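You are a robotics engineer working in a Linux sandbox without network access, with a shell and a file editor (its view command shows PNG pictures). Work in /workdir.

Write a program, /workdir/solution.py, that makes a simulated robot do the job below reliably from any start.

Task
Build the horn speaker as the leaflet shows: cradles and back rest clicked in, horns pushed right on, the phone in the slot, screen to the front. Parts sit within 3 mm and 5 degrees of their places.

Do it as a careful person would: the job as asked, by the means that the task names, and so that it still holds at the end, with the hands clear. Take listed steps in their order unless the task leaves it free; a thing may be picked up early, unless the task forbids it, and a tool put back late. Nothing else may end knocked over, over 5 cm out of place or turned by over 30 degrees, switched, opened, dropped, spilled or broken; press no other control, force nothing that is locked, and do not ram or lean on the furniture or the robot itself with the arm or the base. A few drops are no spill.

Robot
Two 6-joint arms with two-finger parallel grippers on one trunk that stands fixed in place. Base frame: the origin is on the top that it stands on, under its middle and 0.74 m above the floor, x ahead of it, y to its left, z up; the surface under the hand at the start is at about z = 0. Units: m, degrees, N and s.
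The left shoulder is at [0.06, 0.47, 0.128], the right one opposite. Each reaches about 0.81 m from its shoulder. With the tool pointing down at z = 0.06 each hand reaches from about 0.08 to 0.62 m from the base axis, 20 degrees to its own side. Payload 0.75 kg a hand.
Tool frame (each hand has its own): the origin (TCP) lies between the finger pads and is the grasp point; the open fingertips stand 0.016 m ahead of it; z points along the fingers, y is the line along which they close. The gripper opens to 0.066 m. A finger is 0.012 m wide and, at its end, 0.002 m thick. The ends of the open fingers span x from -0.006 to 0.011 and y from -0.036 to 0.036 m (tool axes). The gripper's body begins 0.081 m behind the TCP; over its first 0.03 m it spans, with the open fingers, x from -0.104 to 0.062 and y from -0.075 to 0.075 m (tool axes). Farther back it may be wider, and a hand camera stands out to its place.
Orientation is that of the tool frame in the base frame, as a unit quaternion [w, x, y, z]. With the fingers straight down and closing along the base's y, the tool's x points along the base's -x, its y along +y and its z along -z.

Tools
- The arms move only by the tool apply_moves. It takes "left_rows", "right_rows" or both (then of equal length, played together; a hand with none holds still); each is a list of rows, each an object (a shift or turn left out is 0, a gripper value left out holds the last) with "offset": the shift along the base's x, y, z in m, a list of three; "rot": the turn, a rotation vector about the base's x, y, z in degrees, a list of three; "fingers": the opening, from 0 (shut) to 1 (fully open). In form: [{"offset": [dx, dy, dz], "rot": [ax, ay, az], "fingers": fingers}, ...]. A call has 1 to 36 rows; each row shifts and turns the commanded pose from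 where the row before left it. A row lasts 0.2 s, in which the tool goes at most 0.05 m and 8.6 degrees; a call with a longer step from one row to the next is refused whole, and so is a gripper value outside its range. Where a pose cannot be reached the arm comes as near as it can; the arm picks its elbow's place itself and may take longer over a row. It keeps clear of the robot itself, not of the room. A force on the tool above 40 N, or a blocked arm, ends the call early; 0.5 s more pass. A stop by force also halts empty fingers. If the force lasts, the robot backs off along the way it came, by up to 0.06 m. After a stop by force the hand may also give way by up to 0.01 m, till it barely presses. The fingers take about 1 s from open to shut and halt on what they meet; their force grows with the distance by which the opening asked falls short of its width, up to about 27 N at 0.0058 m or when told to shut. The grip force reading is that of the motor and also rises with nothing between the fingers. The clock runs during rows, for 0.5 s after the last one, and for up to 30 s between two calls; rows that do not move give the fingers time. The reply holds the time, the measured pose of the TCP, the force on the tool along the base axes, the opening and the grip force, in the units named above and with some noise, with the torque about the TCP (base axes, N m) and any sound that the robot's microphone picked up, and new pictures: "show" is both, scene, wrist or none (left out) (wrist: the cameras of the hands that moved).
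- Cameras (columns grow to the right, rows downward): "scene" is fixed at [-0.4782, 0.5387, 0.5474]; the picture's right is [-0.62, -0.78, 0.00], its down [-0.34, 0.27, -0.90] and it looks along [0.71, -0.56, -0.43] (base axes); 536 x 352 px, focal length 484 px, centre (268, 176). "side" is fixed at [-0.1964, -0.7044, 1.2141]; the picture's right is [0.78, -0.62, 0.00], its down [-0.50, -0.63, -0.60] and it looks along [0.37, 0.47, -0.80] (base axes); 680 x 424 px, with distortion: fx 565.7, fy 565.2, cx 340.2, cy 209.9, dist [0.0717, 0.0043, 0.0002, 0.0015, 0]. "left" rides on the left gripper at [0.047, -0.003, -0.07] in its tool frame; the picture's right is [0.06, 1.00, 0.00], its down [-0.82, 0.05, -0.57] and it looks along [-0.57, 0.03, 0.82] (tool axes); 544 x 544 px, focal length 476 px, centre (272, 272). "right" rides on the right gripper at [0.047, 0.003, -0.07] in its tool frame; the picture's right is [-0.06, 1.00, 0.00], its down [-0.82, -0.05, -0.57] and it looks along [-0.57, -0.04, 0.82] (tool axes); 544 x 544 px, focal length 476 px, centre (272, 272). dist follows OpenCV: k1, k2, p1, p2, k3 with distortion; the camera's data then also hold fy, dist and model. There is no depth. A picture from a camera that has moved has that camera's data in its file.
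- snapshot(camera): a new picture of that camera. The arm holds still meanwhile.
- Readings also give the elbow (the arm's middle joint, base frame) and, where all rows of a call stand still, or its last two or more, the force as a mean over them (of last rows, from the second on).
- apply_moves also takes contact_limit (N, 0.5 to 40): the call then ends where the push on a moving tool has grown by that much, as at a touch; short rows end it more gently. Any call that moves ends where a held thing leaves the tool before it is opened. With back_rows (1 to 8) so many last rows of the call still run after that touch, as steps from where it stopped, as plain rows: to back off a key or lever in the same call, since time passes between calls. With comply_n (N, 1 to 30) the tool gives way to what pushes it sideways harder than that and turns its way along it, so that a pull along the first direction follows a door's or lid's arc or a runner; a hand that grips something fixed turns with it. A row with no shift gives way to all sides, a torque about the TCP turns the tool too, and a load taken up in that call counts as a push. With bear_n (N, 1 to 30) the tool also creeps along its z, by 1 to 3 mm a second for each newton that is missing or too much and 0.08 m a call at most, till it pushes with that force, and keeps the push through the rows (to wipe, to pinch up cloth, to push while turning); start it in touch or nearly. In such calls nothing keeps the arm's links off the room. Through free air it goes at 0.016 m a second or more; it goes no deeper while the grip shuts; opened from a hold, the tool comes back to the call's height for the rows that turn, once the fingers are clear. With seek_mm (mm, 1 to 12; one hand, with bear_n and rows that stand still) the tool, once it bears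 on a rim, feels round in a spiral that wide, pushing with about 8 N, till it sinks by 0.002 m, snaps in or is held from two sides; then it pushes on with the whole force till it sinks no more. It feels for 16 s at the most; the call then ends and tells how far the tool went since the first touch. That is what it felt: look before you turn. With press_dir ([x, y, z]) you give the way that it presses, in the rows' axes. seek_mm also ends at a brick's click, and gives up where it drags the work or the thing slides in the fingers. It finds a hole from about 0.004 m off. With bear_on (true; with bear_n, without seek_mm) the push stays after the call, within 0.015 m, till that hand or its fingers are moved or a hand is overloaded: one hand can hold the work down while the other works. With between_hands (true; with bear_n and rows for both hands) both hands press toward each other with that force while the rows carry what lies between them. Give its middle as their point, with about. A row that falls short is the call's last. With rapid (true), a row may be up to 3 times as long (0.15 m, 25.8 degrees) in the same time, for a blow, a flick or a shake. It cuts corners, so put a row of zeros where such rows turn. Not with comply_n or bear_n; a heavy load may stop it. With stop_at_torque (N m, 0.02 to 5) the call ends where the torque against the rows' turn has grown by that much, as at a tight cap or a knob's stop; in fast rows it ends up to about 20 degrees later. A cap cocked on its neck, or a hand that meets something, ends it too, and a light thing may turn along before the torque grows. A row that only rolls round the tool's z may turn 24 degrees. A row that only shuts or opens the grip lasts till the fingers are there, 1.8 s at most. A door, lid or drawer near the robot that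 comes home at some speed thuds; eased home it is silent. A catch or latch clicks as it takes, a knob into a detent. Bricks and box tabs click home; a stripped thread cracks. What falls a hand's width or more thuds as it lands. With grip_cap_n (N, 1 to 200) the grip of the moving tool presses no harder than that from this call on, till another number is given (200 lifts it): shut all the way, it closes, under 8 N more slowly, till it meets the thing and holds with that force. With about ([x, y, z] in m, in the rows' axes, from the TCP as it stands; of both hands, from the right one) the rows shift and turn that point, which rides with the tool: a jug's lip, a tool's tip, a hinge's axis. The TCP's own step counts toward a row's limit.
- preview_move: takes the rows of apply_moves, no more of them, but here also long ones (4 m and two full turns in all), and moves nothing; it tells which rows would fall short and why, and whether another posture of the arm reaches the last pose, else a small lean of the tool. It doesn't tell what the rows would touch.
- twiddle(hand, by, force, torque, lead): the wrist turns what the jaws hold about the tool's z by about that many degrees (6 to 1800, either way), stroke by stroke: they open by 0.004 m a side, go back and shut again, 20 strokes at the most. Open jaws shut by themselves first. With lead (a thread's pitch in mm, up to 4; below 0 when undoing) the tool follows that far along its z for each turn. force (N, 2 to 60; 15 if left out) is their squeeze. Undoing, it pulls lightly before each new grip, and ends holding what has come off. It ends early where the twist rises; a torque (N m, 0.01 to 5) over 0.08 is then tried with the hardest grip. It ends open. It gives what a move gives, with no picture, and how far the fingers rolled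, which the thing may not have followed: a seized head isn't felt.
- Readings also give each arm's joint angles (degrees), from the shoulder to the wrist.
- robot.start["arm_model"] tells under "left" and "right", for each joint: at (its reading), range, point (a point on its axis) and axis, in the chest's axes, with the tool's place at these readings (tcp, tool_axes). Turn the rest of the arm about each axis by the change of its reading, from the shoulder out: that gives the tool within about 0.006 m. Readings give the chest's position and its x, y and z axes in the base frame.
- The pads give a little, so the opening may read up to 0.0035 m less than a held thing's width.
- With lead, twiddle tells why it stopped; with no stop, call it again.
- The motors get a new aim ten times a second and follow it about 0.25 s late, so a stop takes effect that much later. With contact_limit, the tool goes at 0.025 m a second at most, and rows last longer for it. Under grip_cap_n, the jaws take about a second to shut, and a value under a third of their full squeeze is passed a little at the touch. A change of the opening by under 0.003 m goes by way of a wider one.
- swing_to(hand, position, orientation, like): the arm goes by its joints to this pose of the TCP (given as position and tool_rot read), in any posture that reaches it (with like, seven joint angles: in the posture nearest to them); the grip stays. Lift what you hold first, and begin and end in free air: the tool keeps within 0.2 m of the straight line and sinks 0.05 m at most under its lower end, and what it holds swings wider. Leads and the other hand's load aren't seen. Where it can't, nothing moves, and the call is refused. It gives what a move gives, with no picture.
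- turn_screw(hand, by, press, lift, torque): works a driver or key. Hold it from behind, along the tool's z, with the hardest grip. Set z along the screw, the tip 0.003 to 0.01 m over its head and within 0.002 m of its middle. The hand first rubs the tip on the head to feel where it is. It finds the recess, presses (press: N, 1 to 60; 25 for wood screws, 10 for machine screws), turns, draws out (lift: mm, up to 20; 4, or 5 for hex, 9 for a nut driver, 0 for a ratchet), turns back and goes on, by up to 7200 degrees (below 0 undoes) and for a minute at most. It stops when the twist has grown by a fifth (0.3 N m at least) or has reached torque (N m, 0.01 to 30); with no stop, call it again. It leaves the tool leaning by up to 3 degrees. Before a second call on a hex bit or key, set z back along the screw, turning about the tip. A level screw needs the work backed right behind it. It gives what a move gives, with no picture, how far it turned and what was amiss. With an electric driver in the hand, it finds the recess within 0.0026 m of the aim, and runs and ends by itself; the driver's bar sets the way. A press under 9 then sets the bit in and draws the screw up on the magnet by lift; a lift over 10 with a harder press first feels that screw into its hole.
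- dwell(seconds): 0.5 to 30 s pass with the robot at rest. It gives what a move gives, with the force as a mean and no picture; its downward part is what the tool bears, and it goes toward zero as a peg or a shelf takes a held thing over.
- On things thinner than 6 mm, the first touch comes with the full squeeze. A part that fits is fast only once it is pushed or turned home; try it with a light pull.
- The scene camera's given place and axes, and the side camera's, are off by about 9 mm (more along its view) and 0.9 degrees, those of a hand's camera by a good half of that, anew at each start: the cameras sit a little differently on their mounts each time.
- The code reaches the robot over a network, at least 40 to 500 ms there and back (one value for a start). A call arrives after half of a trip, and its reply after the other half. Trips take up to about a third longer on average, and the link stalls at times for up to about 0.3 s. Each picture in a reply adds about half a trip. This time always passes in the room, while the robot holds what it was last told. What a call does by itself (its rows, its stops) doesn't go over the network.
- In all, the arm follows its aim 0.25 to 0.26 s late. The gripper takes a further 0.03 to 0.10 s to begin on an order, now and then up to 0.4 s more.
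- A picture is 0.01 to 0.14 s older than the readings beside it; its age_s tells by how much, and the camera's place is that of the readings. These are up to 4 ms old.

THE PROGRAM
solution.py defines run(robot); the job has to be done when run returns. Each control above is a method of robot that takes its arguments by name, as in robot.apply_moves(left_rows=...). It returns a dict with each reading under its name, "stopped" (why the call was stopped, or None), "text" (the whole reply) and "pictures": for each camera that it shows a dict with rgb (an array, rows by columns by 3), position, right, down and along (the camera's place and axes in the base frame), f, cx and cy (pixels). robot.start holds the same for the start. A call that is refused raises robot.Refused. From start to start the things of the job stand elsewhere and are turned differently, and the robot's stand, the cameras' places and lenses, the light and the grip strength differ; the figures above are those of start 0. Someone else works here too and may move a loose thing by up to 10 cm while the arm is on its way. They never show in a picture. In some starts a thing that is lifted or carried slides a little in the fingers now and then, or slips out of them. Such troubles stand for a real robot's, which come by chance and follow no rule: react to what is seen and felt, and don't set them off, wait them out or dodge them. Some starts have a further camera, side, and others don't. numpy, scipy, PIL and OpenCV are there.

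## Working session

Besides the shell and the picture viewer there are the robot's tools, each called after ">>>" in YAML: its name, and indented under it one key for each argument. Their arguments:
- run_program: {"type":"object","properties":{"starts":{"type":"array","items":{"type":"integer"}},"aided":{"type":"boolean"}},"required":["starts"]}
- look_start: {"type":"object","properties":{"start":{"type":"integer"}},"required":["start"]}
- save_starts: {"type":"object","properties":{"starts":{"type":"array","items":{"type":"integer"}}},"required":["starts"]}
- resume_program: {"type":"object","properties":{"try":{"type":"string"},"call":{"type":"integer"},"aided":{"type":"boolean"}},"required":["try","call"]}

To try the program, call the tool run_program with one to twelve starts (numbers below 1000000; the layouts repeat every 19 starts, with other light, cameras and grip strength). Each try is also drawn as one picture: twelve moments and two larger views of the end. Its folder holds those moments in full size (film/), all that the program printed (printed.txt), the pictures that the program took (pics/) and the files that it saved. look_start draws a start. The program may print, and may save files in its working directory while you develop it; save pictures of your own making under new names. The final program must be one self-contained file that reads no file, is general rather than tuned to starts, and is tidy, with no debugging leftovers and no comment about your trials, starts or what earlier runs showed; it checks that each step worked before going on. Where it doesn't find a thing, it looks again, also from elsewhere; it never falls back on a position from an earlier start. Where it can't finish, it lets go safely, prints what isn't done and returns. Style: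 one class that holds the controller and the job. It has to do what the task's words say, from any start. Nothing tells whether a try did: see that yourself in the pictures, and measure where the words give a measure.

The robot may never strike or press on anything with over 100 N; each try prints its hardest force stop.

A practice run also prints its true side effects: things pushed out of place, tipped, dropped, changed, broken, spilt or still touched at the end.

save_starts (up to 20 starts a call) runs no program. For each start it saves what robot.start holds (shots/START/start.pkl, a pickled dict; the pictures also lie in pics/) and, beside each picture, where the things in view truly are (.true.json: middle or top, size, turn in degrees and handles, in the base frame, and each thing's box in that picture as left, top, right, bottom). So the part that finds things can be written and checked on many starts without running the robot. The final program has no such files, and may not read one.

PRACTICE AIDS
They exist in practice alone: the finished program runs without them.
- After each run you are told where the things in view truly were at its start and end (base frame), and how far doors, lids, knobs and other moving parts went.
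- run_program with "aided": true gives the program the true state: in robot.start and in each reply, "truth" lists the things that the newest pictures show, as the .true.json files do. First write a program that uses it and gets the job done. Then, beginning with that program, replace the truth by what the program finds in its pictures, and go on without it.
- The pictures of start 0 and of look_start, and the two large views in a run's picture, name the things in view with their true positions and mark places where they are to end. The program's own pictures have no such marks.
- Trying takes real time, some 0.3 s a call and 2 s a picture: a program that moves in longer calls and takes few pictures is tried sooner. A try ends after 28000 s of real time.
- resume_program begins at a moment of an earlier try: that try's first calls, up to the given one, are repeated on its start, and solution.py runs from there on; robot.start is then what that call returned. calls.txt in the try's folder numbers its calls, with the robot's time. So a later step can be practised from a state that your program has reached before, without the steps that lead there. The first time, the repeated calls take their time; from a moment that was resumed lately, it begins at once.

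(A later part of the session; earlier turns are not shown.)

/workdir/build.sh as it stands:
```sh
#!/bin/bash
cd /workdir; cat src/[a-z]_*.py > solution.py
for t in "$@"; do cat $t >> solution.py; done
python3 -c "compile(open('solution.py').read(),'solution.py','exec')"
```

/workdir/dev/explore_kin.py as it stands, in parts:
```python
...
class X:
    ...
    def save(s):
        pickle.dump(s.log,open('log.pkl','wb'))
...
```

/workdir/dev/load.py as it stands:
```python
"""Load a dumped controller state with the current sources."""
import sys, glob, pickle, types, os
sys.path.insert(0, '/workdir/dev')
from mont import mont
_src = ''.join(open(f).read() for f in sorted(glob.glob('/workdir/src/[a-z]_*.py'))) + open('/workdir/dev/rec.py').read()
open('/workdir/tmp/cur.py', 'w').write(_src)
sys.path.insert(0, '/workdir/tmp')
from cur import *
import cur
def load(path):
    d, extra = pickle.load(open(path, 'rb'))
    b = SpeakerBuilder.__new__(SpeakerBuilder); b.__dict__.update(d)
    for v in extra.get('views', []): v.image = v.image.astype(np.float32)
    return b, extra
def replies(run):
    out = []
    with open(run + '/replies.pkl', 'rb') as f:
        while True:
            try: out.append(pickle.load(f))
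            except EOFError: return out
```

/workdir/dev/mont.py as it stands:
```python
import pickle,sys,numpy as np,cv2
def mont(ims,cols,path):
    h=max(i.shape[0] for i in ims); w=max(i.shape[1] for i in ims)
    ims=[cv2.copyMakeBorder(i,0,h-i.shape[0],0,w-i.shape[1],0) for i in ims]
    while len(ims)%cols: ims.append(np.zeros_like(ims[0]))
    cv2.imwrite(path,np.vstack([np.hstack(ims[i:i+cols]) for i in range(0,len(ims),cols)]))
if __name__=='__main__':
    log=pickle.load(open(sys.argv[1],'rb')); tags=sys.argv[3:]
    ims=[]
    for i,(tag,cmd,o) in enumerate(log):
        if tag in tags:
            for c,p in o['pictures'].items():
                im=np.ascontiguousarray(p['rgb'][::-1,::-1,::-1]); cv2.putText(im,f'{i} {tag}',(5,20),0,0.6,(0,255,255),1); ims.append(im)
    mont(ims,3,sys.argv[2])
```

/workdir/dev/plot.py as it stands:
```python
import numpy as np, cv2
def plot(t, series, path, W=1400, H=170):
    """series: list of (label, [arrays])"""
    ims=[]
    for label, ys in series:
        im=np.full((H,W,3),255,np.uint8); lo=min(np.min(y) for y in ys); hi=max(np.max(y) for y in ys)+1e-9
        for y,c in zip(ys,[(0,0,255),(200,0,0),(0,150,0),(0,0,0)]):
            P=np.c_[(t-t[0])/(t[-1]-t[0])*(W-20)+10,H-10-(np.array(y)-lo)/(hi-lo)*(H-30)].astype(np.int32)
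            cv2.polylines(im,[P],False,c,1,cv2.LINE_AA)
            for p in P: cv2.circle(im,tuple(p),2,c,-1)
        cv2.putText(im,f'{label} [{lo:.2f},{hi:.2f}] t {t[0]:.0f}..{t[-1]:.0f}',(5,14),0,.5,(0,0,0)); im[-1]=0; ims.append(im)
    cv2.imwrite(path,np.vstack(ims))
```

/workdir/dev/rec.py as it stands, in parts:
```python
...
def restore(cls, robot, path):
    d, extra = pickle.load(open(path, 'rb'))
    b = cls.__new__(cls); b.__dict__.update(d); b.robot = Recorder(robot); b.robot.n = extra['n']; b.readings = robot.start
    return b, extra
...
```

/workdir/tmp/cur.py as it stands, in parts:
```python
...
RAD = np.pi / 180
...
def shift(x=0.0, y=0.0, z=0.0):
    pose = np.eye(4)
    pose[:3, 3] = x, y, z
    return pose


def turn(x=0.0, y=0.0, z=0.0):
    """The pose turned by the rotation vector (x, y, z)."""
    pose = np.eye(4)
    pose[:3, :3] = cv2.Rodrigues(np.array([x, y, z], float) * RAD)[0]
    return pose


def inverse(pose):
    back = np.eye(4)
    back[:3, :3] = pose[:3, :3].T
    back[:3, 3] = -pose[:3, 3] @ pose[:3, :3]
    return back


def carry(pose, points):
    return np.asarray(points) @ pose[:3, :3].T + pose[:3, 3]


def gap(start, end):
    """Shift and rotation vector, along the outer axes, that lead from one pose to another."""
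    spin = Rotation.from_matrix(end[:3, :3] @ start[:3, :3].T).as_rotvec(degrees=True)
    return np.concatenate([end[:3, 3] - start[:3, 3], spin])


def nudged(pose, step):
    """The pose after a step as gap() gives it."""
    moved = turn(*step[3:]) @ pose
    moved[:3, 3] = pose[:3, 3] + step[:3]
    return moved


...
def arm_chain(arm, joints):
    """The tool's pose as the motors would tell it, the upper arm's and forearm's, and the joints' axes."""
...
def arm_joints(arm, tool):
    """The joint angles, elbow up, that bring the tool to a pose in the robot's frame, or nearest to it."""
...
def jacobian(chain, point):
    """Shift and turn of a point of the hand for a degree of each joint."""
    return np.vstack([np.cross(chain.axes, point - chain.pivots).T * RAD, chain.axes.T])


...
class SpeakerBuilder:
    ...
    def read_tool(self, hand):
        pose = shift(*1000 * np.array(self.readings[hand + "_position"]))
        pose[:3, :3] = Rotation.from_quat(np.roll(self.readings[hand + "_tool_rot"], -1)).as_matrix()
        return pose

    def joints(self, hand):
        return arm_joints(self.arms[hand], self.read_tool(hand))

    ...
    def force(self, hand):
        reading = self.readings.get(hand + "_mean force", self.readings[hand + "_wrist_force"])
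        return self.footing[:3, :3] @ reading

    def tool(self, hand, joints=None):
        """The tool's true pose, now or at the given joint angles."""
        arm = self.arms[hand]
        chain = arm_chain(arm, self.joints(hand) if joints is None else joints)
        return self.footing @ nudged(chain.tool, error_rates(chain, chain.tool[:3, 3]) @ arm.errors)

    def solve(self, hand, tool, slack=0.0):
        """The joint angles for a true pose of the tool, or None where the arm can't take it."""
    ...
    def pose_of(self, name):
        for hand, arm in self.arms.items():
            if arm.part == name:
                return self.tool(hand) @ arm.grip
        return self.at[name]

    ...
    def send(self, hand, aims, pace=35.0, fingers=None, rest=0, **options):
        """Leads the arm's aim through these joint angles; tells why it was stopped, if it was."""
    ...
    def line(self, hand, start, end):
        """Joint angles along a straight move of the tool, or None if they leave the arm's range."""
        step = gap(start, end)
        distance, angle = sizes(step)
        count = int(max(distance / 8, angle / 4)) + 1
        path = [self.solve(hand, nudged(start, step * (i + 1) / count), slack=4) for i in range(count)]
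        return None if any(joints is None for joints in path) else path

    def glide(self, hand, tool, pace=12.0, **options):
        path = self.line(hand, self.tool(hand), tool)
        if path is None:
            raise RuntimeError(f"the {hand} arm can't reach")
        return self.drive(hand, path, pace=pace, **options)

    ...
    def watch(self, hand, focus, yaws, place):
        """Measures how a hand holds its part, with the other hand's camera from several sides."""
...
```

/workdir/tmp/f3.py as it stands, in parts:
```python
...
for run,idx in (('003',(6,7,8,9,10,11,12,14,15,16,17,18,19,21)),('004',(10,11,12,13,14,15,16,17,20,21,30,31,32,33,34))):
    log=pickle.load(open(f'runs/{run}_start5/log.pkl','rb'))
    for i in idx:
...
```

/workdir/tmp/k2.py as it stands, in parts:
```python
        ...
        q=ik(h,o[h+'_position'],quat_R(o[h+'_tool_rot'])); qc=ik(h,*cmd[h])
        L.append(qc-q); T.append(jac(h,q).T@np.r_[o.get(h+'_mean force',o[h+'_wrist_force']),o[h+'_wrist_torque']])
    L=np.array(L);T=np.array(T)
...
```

>>> resume_program:
  try: "009_start5"
  call: 31

```text
start 5: the program ran to its end; ended at 239 s after 105 calls; force stops 0; side effects: sp cheek0 is still touched; picture: runs/012_start5/film.png
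truly, at the start (base frame, m): grey sound duct middle [0.293, 0.2, 0.035], turned -90.0 degrees; orange horn middle [0.17, 0.23, 0.053], turned -90.0 degrees; orange horn middle [0.171, -0.32, 0.053], turned -90.0 degrees; teal phone middle [0.303, -0.11, 0.071], turned -90.0 degrees; notched cradle middle [0.283, -0.235, 0.04], turned -90.0 degrees; notched cradle middle [0.283, -0.29, 0.04], turned -90.0 degrees; padded back rest middle [0.293, 0.025, 0.073], turned -90.0 degrees; speaker parts board middle [0.215, -0.045, 0.022], turned -90.0 degrees; speaker leaflet middle [0.487, -0.028, 0.133], turned -90.0 degrees; slotted speaker base middle [0.18, -0.045, 0.015], turned -90.0 degrees
truly, at the end (base frame, m): grey sound duct middle [0.293, 0.2, 0.035], turned -90.0 degrees; orange horn middle [0.17, 0.23, 0.053], turned -90.0 degrees; orange horn middle [0.171, -0.32, 0.053], turned -90.0 degrees; teal phone middle [0.303, -0.11, 0.071], turned -90.0 degrees; notched cradle middle [0.183, -0.001, 0.063], turned -90.0 degrees; notched cradle middle [0.283, -0.29, 0.04], turned -90.0 degrees; padded back rest middle [0.293, 0.025, 0.073], turned -90.0 degrees; slotted speaker base middle [0.18, -0.045, 0.015], turned -90.0 degrees; speaker parts board middle [0.215, -0.045, 0.022], turned -90.0 degrees; speaker leaflet middle [0.487, -0.028, 0.133], turned -90.0 degrees
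(0, -2.5) [-0.12 -2.53 10.93  0.05] -> [ 0.38 -3.42  8.62 -0.06] F [ 0.2 -0.   1. ] True None
(0, -2) [ 0.16 -1.8  11.09 -0.06] -> [0.49 0.3  6.56 0.05] F [-0.49  1.21  1.5 ] False None
(0, -1.5) [-0.29 -0.51 11.43 -0.18] -> [-0.06 -0.19  6.05  0.51] F [0.71 1.19 1.2 ] False None
(0, -1) [-1.   -0.67 10.01 -0.18] -> [ 0.44 -0.4   7.54 -0.18] F [-0.38  1.4   2.3 ] False None
(0, -0.5) [-0.81 -0.97  9.66  0.4 ] -> [ 1.54  3.61  9.45 -0.07] F [-1.21 -0.49 -0.3 ] True None
(0, 0) [-0.74  0.1   9.32  0.16] -> [-0.39 -0.48  5.91 -0.06] F [1.22 2.09 1.2 ] False None
(0, 0.5) [ 1.13  1.93 12.54 -0.07] -> [ 0.22  0.77 13.03  0.05] F [ 0.06 -3.1  -0.5 ] True None
(0, 1) [-0.45  0.14  8.47  0.06] -> [-0.35 -0.34  5.88  0.05] F [ 0.59 -0.61 -0.8 ] True None
(0, 1.5) [-0.03  0.88 10.44 -0.18] -> [ 0.06 -0.3   6.1  -0.18] F [ 0.09 -0.9   0.6 ] True None
(0, 2) [-0.45  0.7   8.49 -0.06] -> [-0.5  -0.32  6.67 -0.06] F [ 0.01  0.7  -1.7 ] True None
(0, 2.5) [ 0.41  1.5  10.19 -0.06] -> [0.51 2.45 8.3  0.05] F [-0.8  -0.29  2.3 ] True None
(0, 3) [-0.24  3.06  9.62  0.16] -> [0.01 2.96 8.52 0.16] F [-0.8   0.31  3.2 ] True None
(-3, 0.5) [-4.85 -0.19  8.41  0.05] -> [-4.76 -0.81  8.39  0.05] F [-1.02 -1.59 -0.9 ] True None
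(-2, 0.5) [-2.38  0.7   9.57 -0.18] -> [-1.05  4.11  8.43 -0.07] F [-0.89  0.51  2.3 ] True None
(-1.5, 0.5) [-1.67 -2.92  8.56 -0.29] -> [-1.42 -1.5   8.57 -0.29] F [-0.3 -0.4  3.3] True None
(-1, 0.5) [-0.81 -0.25 10.38 -0.06] -> [-0.54 -0.19  7.2   0.05] F [ 0.62  1.39 -0.6 ] True None
(1, 0.5) [-0.39  0.24 10.11  0.16] -> [0.28 0.11 6.73 0.16] F [-0.4 -0.3  0.1] True None
(1.5, 0.5) [ 2.45 -0.19  8.71 -0.18] -> [ 2.14 -1.25  8.7  -0.18] F [-0.6  -0.39 -0.4 ] True None
(2, 0.5) [ 0.52 -1.83  8.67  0.51] -> [ 0.82 -1.25  8.58  0.17] F [-0.81 -0.49  2.  ] True None
(3, 0.5) [ 1.98 -0.92  8.26  0.28] -> [ 2.18 -0.75  8.27  0.17] F [-0.3  0.3  2.8] True None
[-0.6  -0.76  0.08  0.76 -0.48 -0.02]
```

```bash
cd /workdir
cat > dev/t2.py <<'EOF'
def run(robot):
    b, e = restore(SpeakerBuilder, robot, '/workdir/runs/009_start5/ck_hover.pkl')
    h = 'right'; arm = b.arms[h]; log = []
    b.glide(h, shift(z=25) @ b.tool(h)); b.glide(h, shift(z=-8) @ b.tool(h))
    for j, d, n in ((4, .06, 16), (4, -.06, 24), (3, .06, 16), (3, -.06, 24), (4, .3, 1), (4, -.3, 1), (4, .3, 1), (4, -.3, 1), (4, .3, 1), (4, -.3, 1)):
        for i in range(n):
            b.send(h, [arm.aim + d * np.eye(6)[j]]); log.append((b.readings['time_s'], *arm.aim, *np.array(b.readings['right_joint angles'])[[0, 1, 3, 4, 5, 6]], *arm_chain(arm, arm.aim).tool[:3, 3], *b.read_tool(h)[:3, 3]))
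    np.save('log.npy', log)
EOF
./build.sh dev/rec.py dev/t2.py
```

```text
(no output)
```

>>> resume_program:
  try: "009_start5"
  call: 31

```text
start 5: the program ran to its end; ended at 158 s after 88 calls; force stops 0; side effects: sp cheek0 is still touched; picture: runs/013_start5/film.png
truly, at the start (base frame, m): grey sound duct middle [0.293, 0.2, 0.035], turned -90.0 degrees; orange horn middle [0.17, 0.23, 0.053], turned -90.0 degrees; orange horn middle [0.171, -0.32, 0.053], turned -90.0 degrees; teal phone middle [0.303, -0.11, 0.071], turned -90.0 degrees; notched cradle middle [0.283, -0.235, 0.04], turned -90.0 degrees; notched cradle middle [0.283, -0.29, 0.04], turned -90.0 degrees; padded back rest middle [0.293, 0.025, 0.073], turned -90.0 degrees; speaker parts board middle [0.215, -0.045, 0.022], turned -90.0 degrees; speaker leaflet middle [0.487, -0.028, 0.133], turned -90.0 degrees; slotted speaker base middle [0.18, -0.045, 0.015], turned -90.0 degrees
truly, at the end (base frame, m): grey sound duct middle [0.293, 0.2, 0.035], turned -90.0 degrees; orange horn middle [0.17, 0.23, 0.053], turned -90.0 degrees; orange horn middle [0.171, -0.32, 0.053], turned -90.0 degrees; teal phone middle [0.303, -0.11, 0.071], turned -90.0 degrees; notched cradle middle [0.183, -0.009, 0.059], turned -90.0 degrees; notched cradle middle [0.283, -0.29, 0.04], turned -90.0 degrees; padded back rest middle [0.293, 0.025, 0.073], turned -90.0 degrees; slotted speaker base middle [0.18, -0.045, 0.015], turned -90.0 degrees; speaker parts board middle [0.215, -0.045, 0.022], turned -90.0 degrees; speaker leaflet middle [0.487, -0.028, 0.133], turned -90.0 degrees
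```

```bash
cd /workdir; python3 - <<'EOF'
import sys,glob; sys.path.insert(0,'/workdir/dev')
from plot import *
L=np.load(sorted(glob.glob('runs/*/log.npy'))[-1]); t=L[:,0]; L=L-L[0]
plot(t,[(f'j{j}',[L[:,1+j],L[:,7+j]]) for j in range(5)]+[('xyz'[k],[L[:,13+k],L[:,16+k]]) for k in range(3)],'tmp/v.png',H=130,W=1200)
EOF
```

```text
(no output)
```

View /workdir/tmp/v.png

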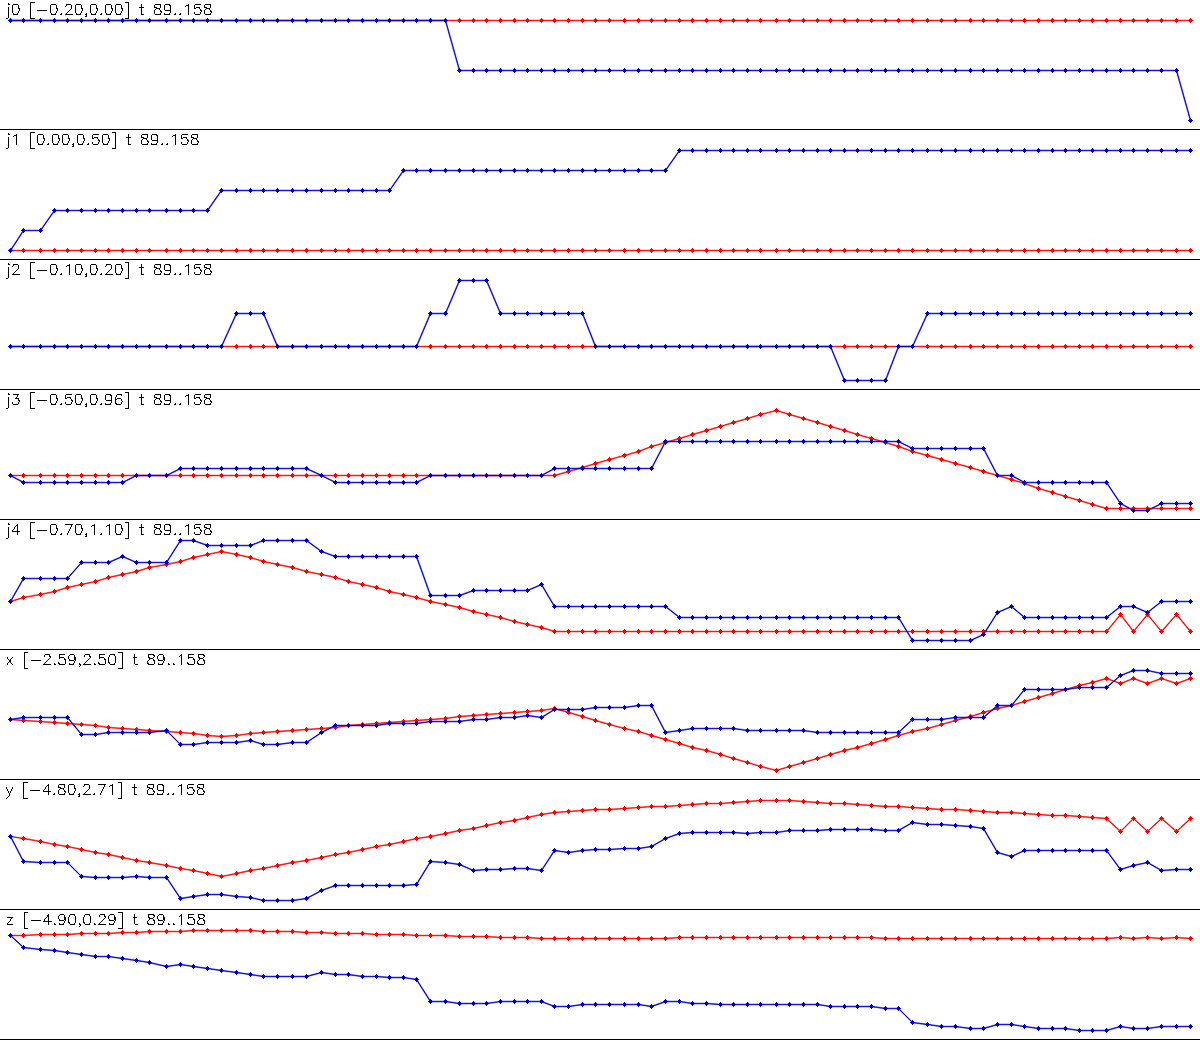

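```bash
cd /workdir
cat > dev/t2.py <<'EOF'
def run(robot):
    b, e = restore(SpeakerBuilder, robot, '/workdir/runs/009_start5/ck_hover.pkl')
    h = 'right'; arm = b.arms[h]; name = arm.part; place = e['g'].place
    print(gap(np.eye(4), place))
    C = shift(20, 0, 0); rng = np.random.default_rng(1)
    P = lambda: gap(place @ shift(20, 0, 8), b.pose_of(name) @ C)
    def rub(steps, n):
        rows = [{'offset': list(b.footing[:3, :3].T @ place[:3, :3] @ s / 1000)} for s in steps]
        b.readings = b.robot.apply_moves(right_rows=rows, bear_n=n, press_dir=[0, 0, -1]); arm.aim = b.joints(h)
    for k in range(8):
        dy = rng.uniform(-1.5, 1.5); n = (1, 2, 3, 1)[k % 4]
        T = lambda z: place @ shift(17, dy, 8 + z) @ turn(y=5) @ inverse(C) @ inverse(arm.grip)
        b.glide(h, T(14)); b.glide(h, T(7), pace=3); b.glide(h, T(2), pace=3); p0 = P(); t0 = b.readings['time_s']
        rub([(0, 0, 0)] * 4 + [(0, .7, 0)] * 4 + [(0, -.7, 0)] * 8 + [(0, .7, 0)] * 8 + [(0, -.7, 0)] * 4, n); p1 = P(); f1 = b.force(h); s1 = b.readings['stopped']
        rub([(.7, 0, 0)] * 9, n); p2 = P()
        print(n, p0[:3], '->', p1, f1, '->', p2, b.force(h), s1, b.readings.get('heard'), '%.1f' % (b.readings['time_s'] - t0))
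        if b.readings.get('heard'): break
        b.glide(h, shift(z=12) @ b.tool(h))
    g0 = arm.grip
    f, views = b.watch(h, place[:3, 3], (-130, -50), place)
    print(gap(g0, arm.grip), arm.band)
EOF
./build.sh dev/rec.py dev/t2.py
```

```text
(no output)
```

>>> resume_program:
  try: "009_start5"
  call: 31

```text
start 5: the program ran to its end; ended at 211 s after 53 calls; force stops 0; side effects: sp cheek0 is still touched; picture: runs/014_start5/film.png
truly, at the start (base frame, m): grey sound duct middle [0.293, 0.2, 0.035], turned -90.0 degrees; orange horn middle [0.17, 0.23, 0.053], turned -90.0 degrees; orange horn middle [0.171, -0.32, 0.053], turned -90.0 degrees; teal phone middle [0.303, -0.11, 0.071], turned -90.0 degrees; notched cradle middle [0.283, -0.235, 0.04], turned -90.0 degrees; notched cradle middle [0.283, -0.29, 0.04], turned -90.0 degrees; padded back rest middle [0.293, 0.025, 0.073], turned -90.0 degrees; speaker parts board middle [0.215, -0.045, 0.022], turned -90.0 degrees; speaker leaflet middle [0.487, -0.028, 0.133], turned -90.0 degrees; slotted speaker base middle [0.18, -0.045, 0.015], turned -90.0 degrees
truly, at the end (base frame, m): grey sound duct middle [0.293, 0.2, 0.035], turned -90.0 degrees; orange horn middle [0.17, 0.23, 0.053], turned -90.0 degrees; orange horn middle [0.171, -0.32, 0.053], turned -90.0 degrees; teal phone middle [0.303, -0.11, 0.071], turned -90.0 degrees; notched cradle middle [0.181, -0.003, 0.06], turned -90.0 degrees; notched cradle middle [0.283, -0.29, 0.04], turned -90.0 degrees; padded back rest middle [0.293, 0.025, 0.073], turned -90.0 degrees; slotted speaker base middle [0.18, -0.045, 0.015], turned -90.0 degrees; speaker parts board middle [0.215, -0.045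, 0.022], turned -90.0 degrees; speaker leaflet middle [0.487, -0.028, 0.133], turned -90.0 degrees
[ 0. 43. 13.  0.  0.  0.]
1 [-4.06 -1.39  1.73] -> [-3.7  -0.53 -3.31 -0.26  5.39 -0.12] [0.22 1.5  6.2 ] -> [-3.41 -0.66 -3.02 -0.37  5.39 -0.01] [-1.69  0.52 -0.4 ] None None 8.6
2 [-3.42  1.47  2.17] -> [-4.9   0.29 -2.82  0.09  5.15  0.34] [ 1.69 -0.92  3.7 ] -> [-4.85  0.31 -2.76 -0.03  5.26  0.68] [-2.14 -3.08  1.2 ] None None 8.6
3 [-2.38 -3.09  2.73] -> [-1.75  0.37 -3.24  0.19  4.92  0.11] [ 0.89 -0.71  5.8 ] -> [-1.49  0.26 -3.08  0.2   5.02  0.45] [-1.03 -2.19  2.1 ] None None 8.6
1 [-3.83 -0.14  0.61] -> [-3.17  1.59 -2.36 -0.72  5.05  0.46] [ 0.97 -2.51  1.9 ] -> [-3.16  1.77 -3.15 -0.6   5.05  0.92] [-1.96 -4.98  2.5 ] None None 8.6
1 [-2.33 -0.6   2.73] -> [-2.69 -0.99  0.47 -0.15  5.16 -0.24] [-0.79  0.81  2.6 ] -> [-2.23 -1.18  0.34 -0.14  5.26  0.22] [-1.63 -2.78  2.  ] None None 8.6
2 [-2.23  1.16  3.33] -> [-3.13  0.7  -3.09  0.08  5.04 -0.35] [ 0.99 -1.11  5.1 ] -> [-3.28  0.49 -2.93 -0.03  5.15  0.22] [-0.72 -1.69  1.3 ] None None 8.6
3 [-3.68  1.95  5.76] -> [-3.88  0.97 -3.1   0.31  5.15  0.22] [ 0.38 -1.3   6.9 ] -> [-3.57  0.6  -2.91  0.2   5.14  0.56] [-1.82 -1.88  1.5 ] None None 8.6
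1 [-2.07 -1.38  2.31] -> [-4.19 -0.1  -2.93 -0.03  5.16 -0.12] [0.91 0.99 4.  ] -> [-4.35 -0.34 -2.77 -0.14  5.27  0.34] [-1.01 -0.69 -0.9 ] None None 8.6
[ 0.36 -0.2   0.53  0.52  0.26  0.1 ] [0.34 0.76 0.48 0.1  0.03 0.29]
```

```bash
cd /workdir && cat > dev/t2.py <<'EOF'
def run(robot):
    b, e = restore(SpeakerBuilder, robot, '/workdir/runs/009_start5/ck_hover.pkl')
    h = 'right'; arm = b.arms[h]; name = arm.part; place = e['g'].place
    C = shift(20, 0, 0); rng = np.random.default_rng(1)
    P = lambda: gap(place @ shift(20, 0, 8), b.pose_of(name) @ C)
    def swing(d):
        ch = arm_chain(arm, b.joints(h)); r = carry(inverse(b.footing), (b.pose_of(name) @ C)[:3, 3]) - ch.pivots[4]
        w = np.cross(r, b.footing[:3, :3].T @ d) / (r @ r) / RAD
        return np.r_[0, 0, 0, np.linalg.solve(ch.axes[3:].T, w)]
    def down(z):
        return b.solve(h, shift(z=-z) @ b.tool(h)) - b.joints(h)
    X, Y = np.eye(3)[:2]
    for k in range(8):
        dy = rng.uniform(-1, 1)
        T = lambda z: place @ shift(17.5, dy, 8 + z) @ turn(y=7) @ inverse(C) @ inverse(arm.grip)
        b.glide(h, T(16)); b.glide(h, T(9), pace=3); b.glide(h, T(3), pace=3); p0 = P(); t0 = b.readings['time_s']
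        out = [p0[:3]]
        b.send(h, [arm.aim + swing(X * (-2.5 - p0[0]) + Y * (dy - p0[1])) + down(p0[2] + 2)], pace=1.5); out.append(P()[:3])
        for i in range(4):
            if P()[2] < -1.2: break
            a = arm.aim + down(0.7 * i); s = swing(Y * (2.5 + i / 2))
            b.send(h, [a + s, a - s, a], pace=0.7); out.append(P()[:3])
        print(k, *out, b.force(h))
        if P()[2] < -1.2:
            b.send(h, [arm.aim + swing(X * (5 - P()[0]))], pace=1, rest=1); p1 = P(); f1 = b.force(h)
            b.send(h, [arm.aim + down(8 + p1[2])], pace=1, rest=1); p2 = P()
            print('    push', p1, f1, 'down', p2, b.force(h), b.readings.get('heard'), '%.1f' % (b.readings['time_s'] - t0))
        if b.readings.get('heard'): break
        b.glide(h, shift(z=12) @ b.tool(h))
    g0 = arm.grip
    f, views = b.watch(h, place[:3, 3], (-130, -50), place)
    print(gap(g0, arm.grip), arm.band)
EOF
./build.sh dev/rec.py dev/t2.py
```

```text
(no output)
```

>>> resume_program:
  try: "009_start5"
  call: 31

```text
start 5: the program ran to its end; ended at 255 s after 75 calls; force stops 0; side effects: sp cheek0 is still touched; picture: runs/015_start5/film.png
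truly, at the start (base frame, m): grey sound duct middle [0.293, 0.2, 0.035], turned -90.0 degrees; orange horn middle [0.17, 0.23, 0.053], turned -90.0 degrees; orange horn middle [0.171, -0.32, 0.053], turned -90.0 degrees; teal phone middle [0.303, -0.11, 0.071], turned -90.0 degrees; notched cradle middle [0.283, -0.235, 0.04], turned -90.0 degrees; notched cradle middle [0.283, -0.29, 0.04], turned -90.0 degrees; padded back rest middle [0.293, 0.025, 0.073], turned -90.0 degrees; speaker parts board middle [0.215, -0.045, 0.022], turned -90.0 degrees; speaker leaflet middle [0.487, -0.028, 0.133], turned -90.0 degrees; slotted speaker base middle [0.18, -0.045, 0.015], turned -90.0 degrees
truly, at the end (base frame, m): grey sound duct middle [0.293, 0.2, 0.035], turned -90.0 degrees; orange horn middle [0.171, 0.23, 0.053], turned -90.0 degrees; orange horn middle [0.171, -0.32, 0.053], turned -90.0 degrees; teal phone middle [0.303, -0.11, 0.071], turned -90.0 degrees; notched cradle middle [0.183, -0.001, 0.058], turned -90.0 degrees; notched cradle middle [0.283, -0.29, 0.04], turned -90.0 degrees; padded back rest middle [0.293, 0.026, 0.073], turned -90.0 degrees; slotted speaker base middle [0.181, -0.045, 0.015], turned -90.0 degrees; speaker parts board middle [0.215, -0.045, 0.022], turned -90.0 degrees; speaker leaflet middle [0.487, -0.028, 0.133], turned -90.0 degrees
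0 [-4.08  0.23  2.63] [-3.6   1.17  1.19] [-4.01 -0.91  0.11] [-4.54 -0.65 -2.05] [-0.07  2.7   0.6 ]
    push [ 0.73  0.52 -2.38  0.2   5.01  1.14] [-0.09  0.7  -0.8 ] down [ 0.89  0.88 -3.74  0.31  4.89  1.14] [-1.4   0.02  2.2 ] None 13.7
1 [-3.95 -0.01  1.79] [-3.07  0.6  -1.68] [-0.3 -0.2  2.2]
    push [ 0.73  0.62 -4.04 -0.26  5.82  0.22] [-2.31 -0.47  1.9 ] down [ 0.69  0.78 -4.6  -0.14  5.7   0.22] [-2.12 -2.08  3.2 ] None 5.0
2 [-2.83 -3.62  2.88] [-1.05  0.97  1.79] [-0.85  0.41  1.48] [-0.69  0.87  1.42] [0.44 2.26 0.9 ] [0.77 1.52 0.57] [ 0.36 -3.1   9.2 ]
3 [-2.97  0.13  3.68] [-2.46  0.17 -0.04] [-1.5   1.3  -0.25] [ 0.03  1.43 -0.88] [ 0.04  1.32 -2.49] [-1.34 -3.38  4.3 ]
    push [ 0.06  1.61 -2.72 -0.14  6.16 -0.02] [-2.82 -1.57  5.3 ] down [ 0.02  1.78 -3.88 -0.03  6.04 -0.02] [-3.53 -2.66  9.9 ] None 17.6
4 [-1.9  -0.37  3.48] [-2.18  1.08  0.75] [-2.9  -0.14  0.57] [-3.06  0.08 -0.16] [-2.44 -0.06 -0.95] [-2.13  0.24 -1.09] [ 0.48 -1.31  9.2 ]
5 [-3.48  0.2   2.33] [-3.11  0.3  -0.94] [-2.49  0.04 -1.18] [-2.12 -0.07 -1.43] [1.82 2.08 9.4 ]
    push [-0.51  0.9  -1.25  0.32  5.7   0.1 ] [-1.19  1.01 10.1 ] down [ 0.13  1.1  -4.62  0.42  5.24  0.22] [-2.02 -1.58  8.4 ] None 13.3
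6 [-2.81  1.06  2.37] [-2.51  1.17 -0.34] [-2.66  0.15 -0.63] [-2.3   0.74 -0.89] [-1.89  0.73 -1.4 ] [1.91 0.68 7.7 ]
    push [ 0.34  1.51 -3.05 -0.03  5.59  0.45] [-1.6   0.42  6.4 ] down [ 0.15  1.9  -4.15  0.09  5.58  0.56] [-1.64 -3.28  7.9 ] None 16.8
7 [-2.46 -1.12  2.28] [-2.38  0.5  -1.42] [ 1.3  -0.02  6.1 ]
    push [-0.98  1.09 -1.76  0.09  6.04  0.55] [-0.2 -0.3  6.8] down [-0.18  1.71 -5.79  0.43  5.46  0.67] [-1.5   0.12  5.8 ] None 5.8
[-0.58 -0.75  2.45  0.51 -3.03  0.2 ] [0.39 1.02 0.46 0.22 0.18 0.29]
```

```bash
cd /workdir
cat > dev/t2.py <<'EOF'
def run(robot):
    b, e = restore(SpeakerBuilder, robot, '/workdir/runs/009_start5/ck_hover.pkl')
    h = 'right'; arm = b.arms[h]; name = arm.part; place = e['g'].place
    C = shift(20, 0, 0); rng = np.random.default_rng(1)
    P = lambda: gap(place @ shift(20, 0, 8), b.pose_of(name) @ C)
    def swing(d):
        ch = arm_chain(arm, b.joints(h)); r = carry(inverse(b.footing), (b.pose_of(name) @ C)[:3, 3]) - ch.pivots[4]
        w = np.cross(r, b.footing[:3, :3].T @ d) / (r @ r) / RAD
        return np.r_[0, 0, 0, np.linalg.solve(ch.axes[3:].T, w)]
    def rub(ds, pace, rest=0):
        b.send(h, [arm.aim + swing(np.array([*d, 0.])) for d in ds], pace=pace, rest=rest, bear_n=1, press_dir=[0, 0, -1])
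    for k in range(10):
        dy = rng.uniform(-1, 1)
        T = lambda z: place @ shift(16.5, dy, 8 + z) @ turn(y=7) @ inverse(C) @ inverse(arm.grip)
        b.glide(h, T(16)); b.glide(h, T(9), pace=3); b.glide(h, T(2.5), pace=3); p0 = P(); t0 = b.readings['time_s']
        out = [p0[:3]]
        rub([(-3.5 - p0[0], dy - p0[1])], 1, 6); out.append(P()[:3])
        for i in range(4):
            if P()[2] < -1.5: break
            a = 2.5 + i / 2; p = P()
            rub([(0, a - p[1]), (0, -a - p[1]), (0, -p[1])], .7); out.append(P()[:3])
        print(k, *out, b.force(h))
        if P()[2] < -1.5:
            x = 5 - P()[0]
            rub([(x / 2, 0), (x, 0), (x, 1), (x, -1), (x, 0)], 1, 2); p1 = P(); f1 = b.force(h)
            print('    push', p1, f1, b.readings.get('heard'), '%.1f' % (b.readings['time_s'] - t0))
        if b.readings.get('heard'): break
        arm.aim = b.joints(h)
        b.glide(h, shift(z=12) @ b.tool(h))
    g0 = arm.grip
    f, views = b.watch(h, place[:3, 3], (-130, -50), place)
    print(gap(g0, arm.grip), arm.band)
EOF
./build.sh dev/rec.py dev/t2.py
```

```text
(no output)
```

>>> resume_program:
  try: "009_start5"
  call: 31

```text
start 5: the program ran to its end; ended at 256 s after 75 calls; force stops 0; side effects: sp cheek0 is still touched; picture: runs/016_start5/film.png
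truly, at the start (base frame, m): grey sound duct middle [0.293, 0.2, 0.035], turned -90.0 degrees; orange horn middle [0.17, 0.23, 0.053], turned -90.0 degrees; orange horn middle [0.171, -0.32, 0.053], turned -90.0 degrees; teal phone middle [0.303, -0.11, 0.071], turned -90.0 degrees; notched cradle middle [0.283, -0.235, 0.04], turned -90.0 degrees; notched cradle middle [0.283, -0.29, 0.04], turned -90.0 degrees; padded back rest middle [0.293, 0.025, 0.073], turned -90.0 degrees; speaker parts board middle [0.215, -0.045, 0.022], turned -90.0 degrees; speaker leaflet middle [0.487, -0.028, 0.133], turned -90.0 degrees; slotted speaker base middle [0.18, -0.045, 0.015], turned -90.0 degrees
truly, at the end (base frame, m): grey sound duct middle [0.293, 0.2, 0.035], turned -90.0 degrees; orange horn middle [0.17, 0.23, 0.053], turned -90.0 degrees; orange horn middle [0.171, -0.32, 0.053], turned -90.0 degrees; teal phone middle [0.303, -0.11, 0.071], turned -90.0 degrees; notched cradle middle [0.185, -0.001, 0.065], turned -90.0 degrees; notched cradle middle [0.283, -0.29, 0.04], turned -90.0 degrees; padded back rest middle [0.293, 0.025, 0.073], turned -90.0 degrees; slotted speaker base middle [0.18, -0.046, 0.015], turned -90.0 degrees; speaker parts board middle [0.215, -0.045, 0.022], turned -90.0 degrees; speaker leaflet middle [0.487, -0.028, 0.133], turned -90.0 degrees
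0 [-3.92  2.31  4.01] [-4.01  0.1  -0.38] [-4.45 -0.17 -3.86] [1.31 0.88 4.5 ]
    push [-2.55 -0.09 -2.51 -0.6   5.26  1.14] [-1.18  1.02 -0.18] None 9.8
1 [-4.09 -0.22  5.04] [-3.63  3.79  1.17] [-5.49 -0.74 -0.84] [-6.14  0.11 -3.76] [0.41 0.8  6.1 ]
    push [ 0.46  0.48 -2.94 -0.38  4.69  0.92] [-0.21  0.68  1.4 ] None 13.2
2 [-3.61 -0.51  4.6 ] [-3.35 -0.34 -0.4 ] [-4.61 -0.54 -3.75] [ 0.9  -0.31  1.5 ]
    push [-1.63 -0.25 -3.14 -0.26  5.48  1.02] [-1.41  1.07 -0.01] None 9.5
3 [-3.19  1.18  2.72] [-4.09  1.18 -0.08] [-5.73 -0.56 -4.54] [ 0.19 -0.5   2.3 ]
    push [-1.26  0.03 -3.51 -0.94  5.5   0.8 ] [-0.46  1.59  1.91] None 9.0
4 [-2.87 -1.41  2.48] [-4.61 -0.28 -3.07] [0.3  0.72 1.04]
    push [-1.72  0.03 -3.17 -0.14  5.26  0.68] [-0.5   0.68  1.21] None 6.1
5 [-4.22  0.14  3.29] [-4.57 -0.29 -1.32] [-4.94 -0.58 -3.89] [-0.61 -0.89  0.2 ]
    push [-2.81 -0.56 -2.9  -0.83  5.16  0.92] [-1.34  0.73  0.99] None 9.5
6 [-1.07  1.65  4.77] [-2.87 -0.16  2.44] [-3.4  -2.    2.69] [-5.13 -1.11  2.79] [-5.08  2.28  0.22] [-5.    0.47 -0.73] [-0.41 -0.9   1.8 ]
7 [-4.64  0.7   2.63] [-4.21 -0.42 -1.93] [0.1  0.87 1.06]
    push [ 0.76 -0.12 -4.44 -0.15  5.15 -0.24] [-1.77  1.29  1.48] None 5.6
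8 [-4.51  0.84  2.24] [-4.96  0.73 -3.01] [0.13 0.46 0.65]
    push [-1.07 -0.42 -3.07 -0.49  5.15  0.8 ] [-1.37  0.02  0.46] None 6.1
9 [-2.74 -0.64  2.32] [-2.65 -2.45  1.67] [-4.57 -0.49 -1.97] [-0.21 -1.2   0.4 ]
    push [-0.4   0.53 -3.76 -0.03  5.26  0.11] [0.13 1.66 1.53] None 10.0
[ 1.04  0.16  0.55 -0.12  1.51  0.43] [0.33 0.81 0.46 0.22 0.03 0.33]
```

```bash
cd /workdir && python3 - <<'EOF'
import sys; sys.path.insert(0,'/workdir/dev')
from load import *
b,e=load('runs/009_start5/ck_hover.pkl'); h='right'; arm=b.arms[h]
D=[]
for run in ('010','012','013','014','015','016'):
    R=replies(f'runs/{run}_start5'); prev=None
    for n,kw,o in R:
        b.readings=o; q=b.joints(h); ch=arm_chain(arm,q); J=jacobian(ch,ch.tool[:3,3])
        W=np.r_[o.get(h+'_mean force',o[h+'_wrist_force']),o[h+'_wrist_torque']]
        tau=J[:3].T@W[:3]/RAD/1000+J[3:].T@W[3:]
        if prev is not None and h+'_rows' in kw and not o['stopped']:
            T=arm_chain(arm,prev[0]).tool
            for r in kw[h+'_rows']: T=nudged(T,np.r_[np.array(r['offset'])*1000,r.get('rot',[0,0,0])])
            D.append((*(arm_joints(arm,T)-q),*(tau-prev[1]),'bear_n' in kw))
        prev=(q,tau)
D=np.array(D)
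for j in range(6):
    m=(D[:,12]==0)|(j in (0,3,5))
    x,y=D[m,j],-D[m,6+j]
    print(j,m.sum(),'std dq %.2f dtau %.3f corr %.2f K(y|x) %.0f K(x|y) %.0f'%(x.std(),y.std(),np.corrcoef(x,y)[0,1],(x@y)/(x@x)/RAD,(y@y)/(x@y)/RAD))
EOF
```

```text
0 470 std dq 0.24 dtau 0.379 corr 0.36 K(y|x) 32 K(x|y) 251
1 424 std dq 0.76 dtau 0.959 corr 0.69 K(y|x) 50 K(x|y) 105
2 424 std dq 0.38 dtau 0.734 corr 0.70 K(y|x) 77 K(x|y) 157
3 470 std dq 0.20 dtau 0.164 corr 0.34 K(y|x) 16 K(x|y) 137
4 424 std dq 0.28 dtau 0.383 corr 0.20 K(y|x) 16 K(x|y) 385
5 470 std dq 0.25 dtau 0.041 corr 0.33 K(y|x) 3 K(x|y) 29
```

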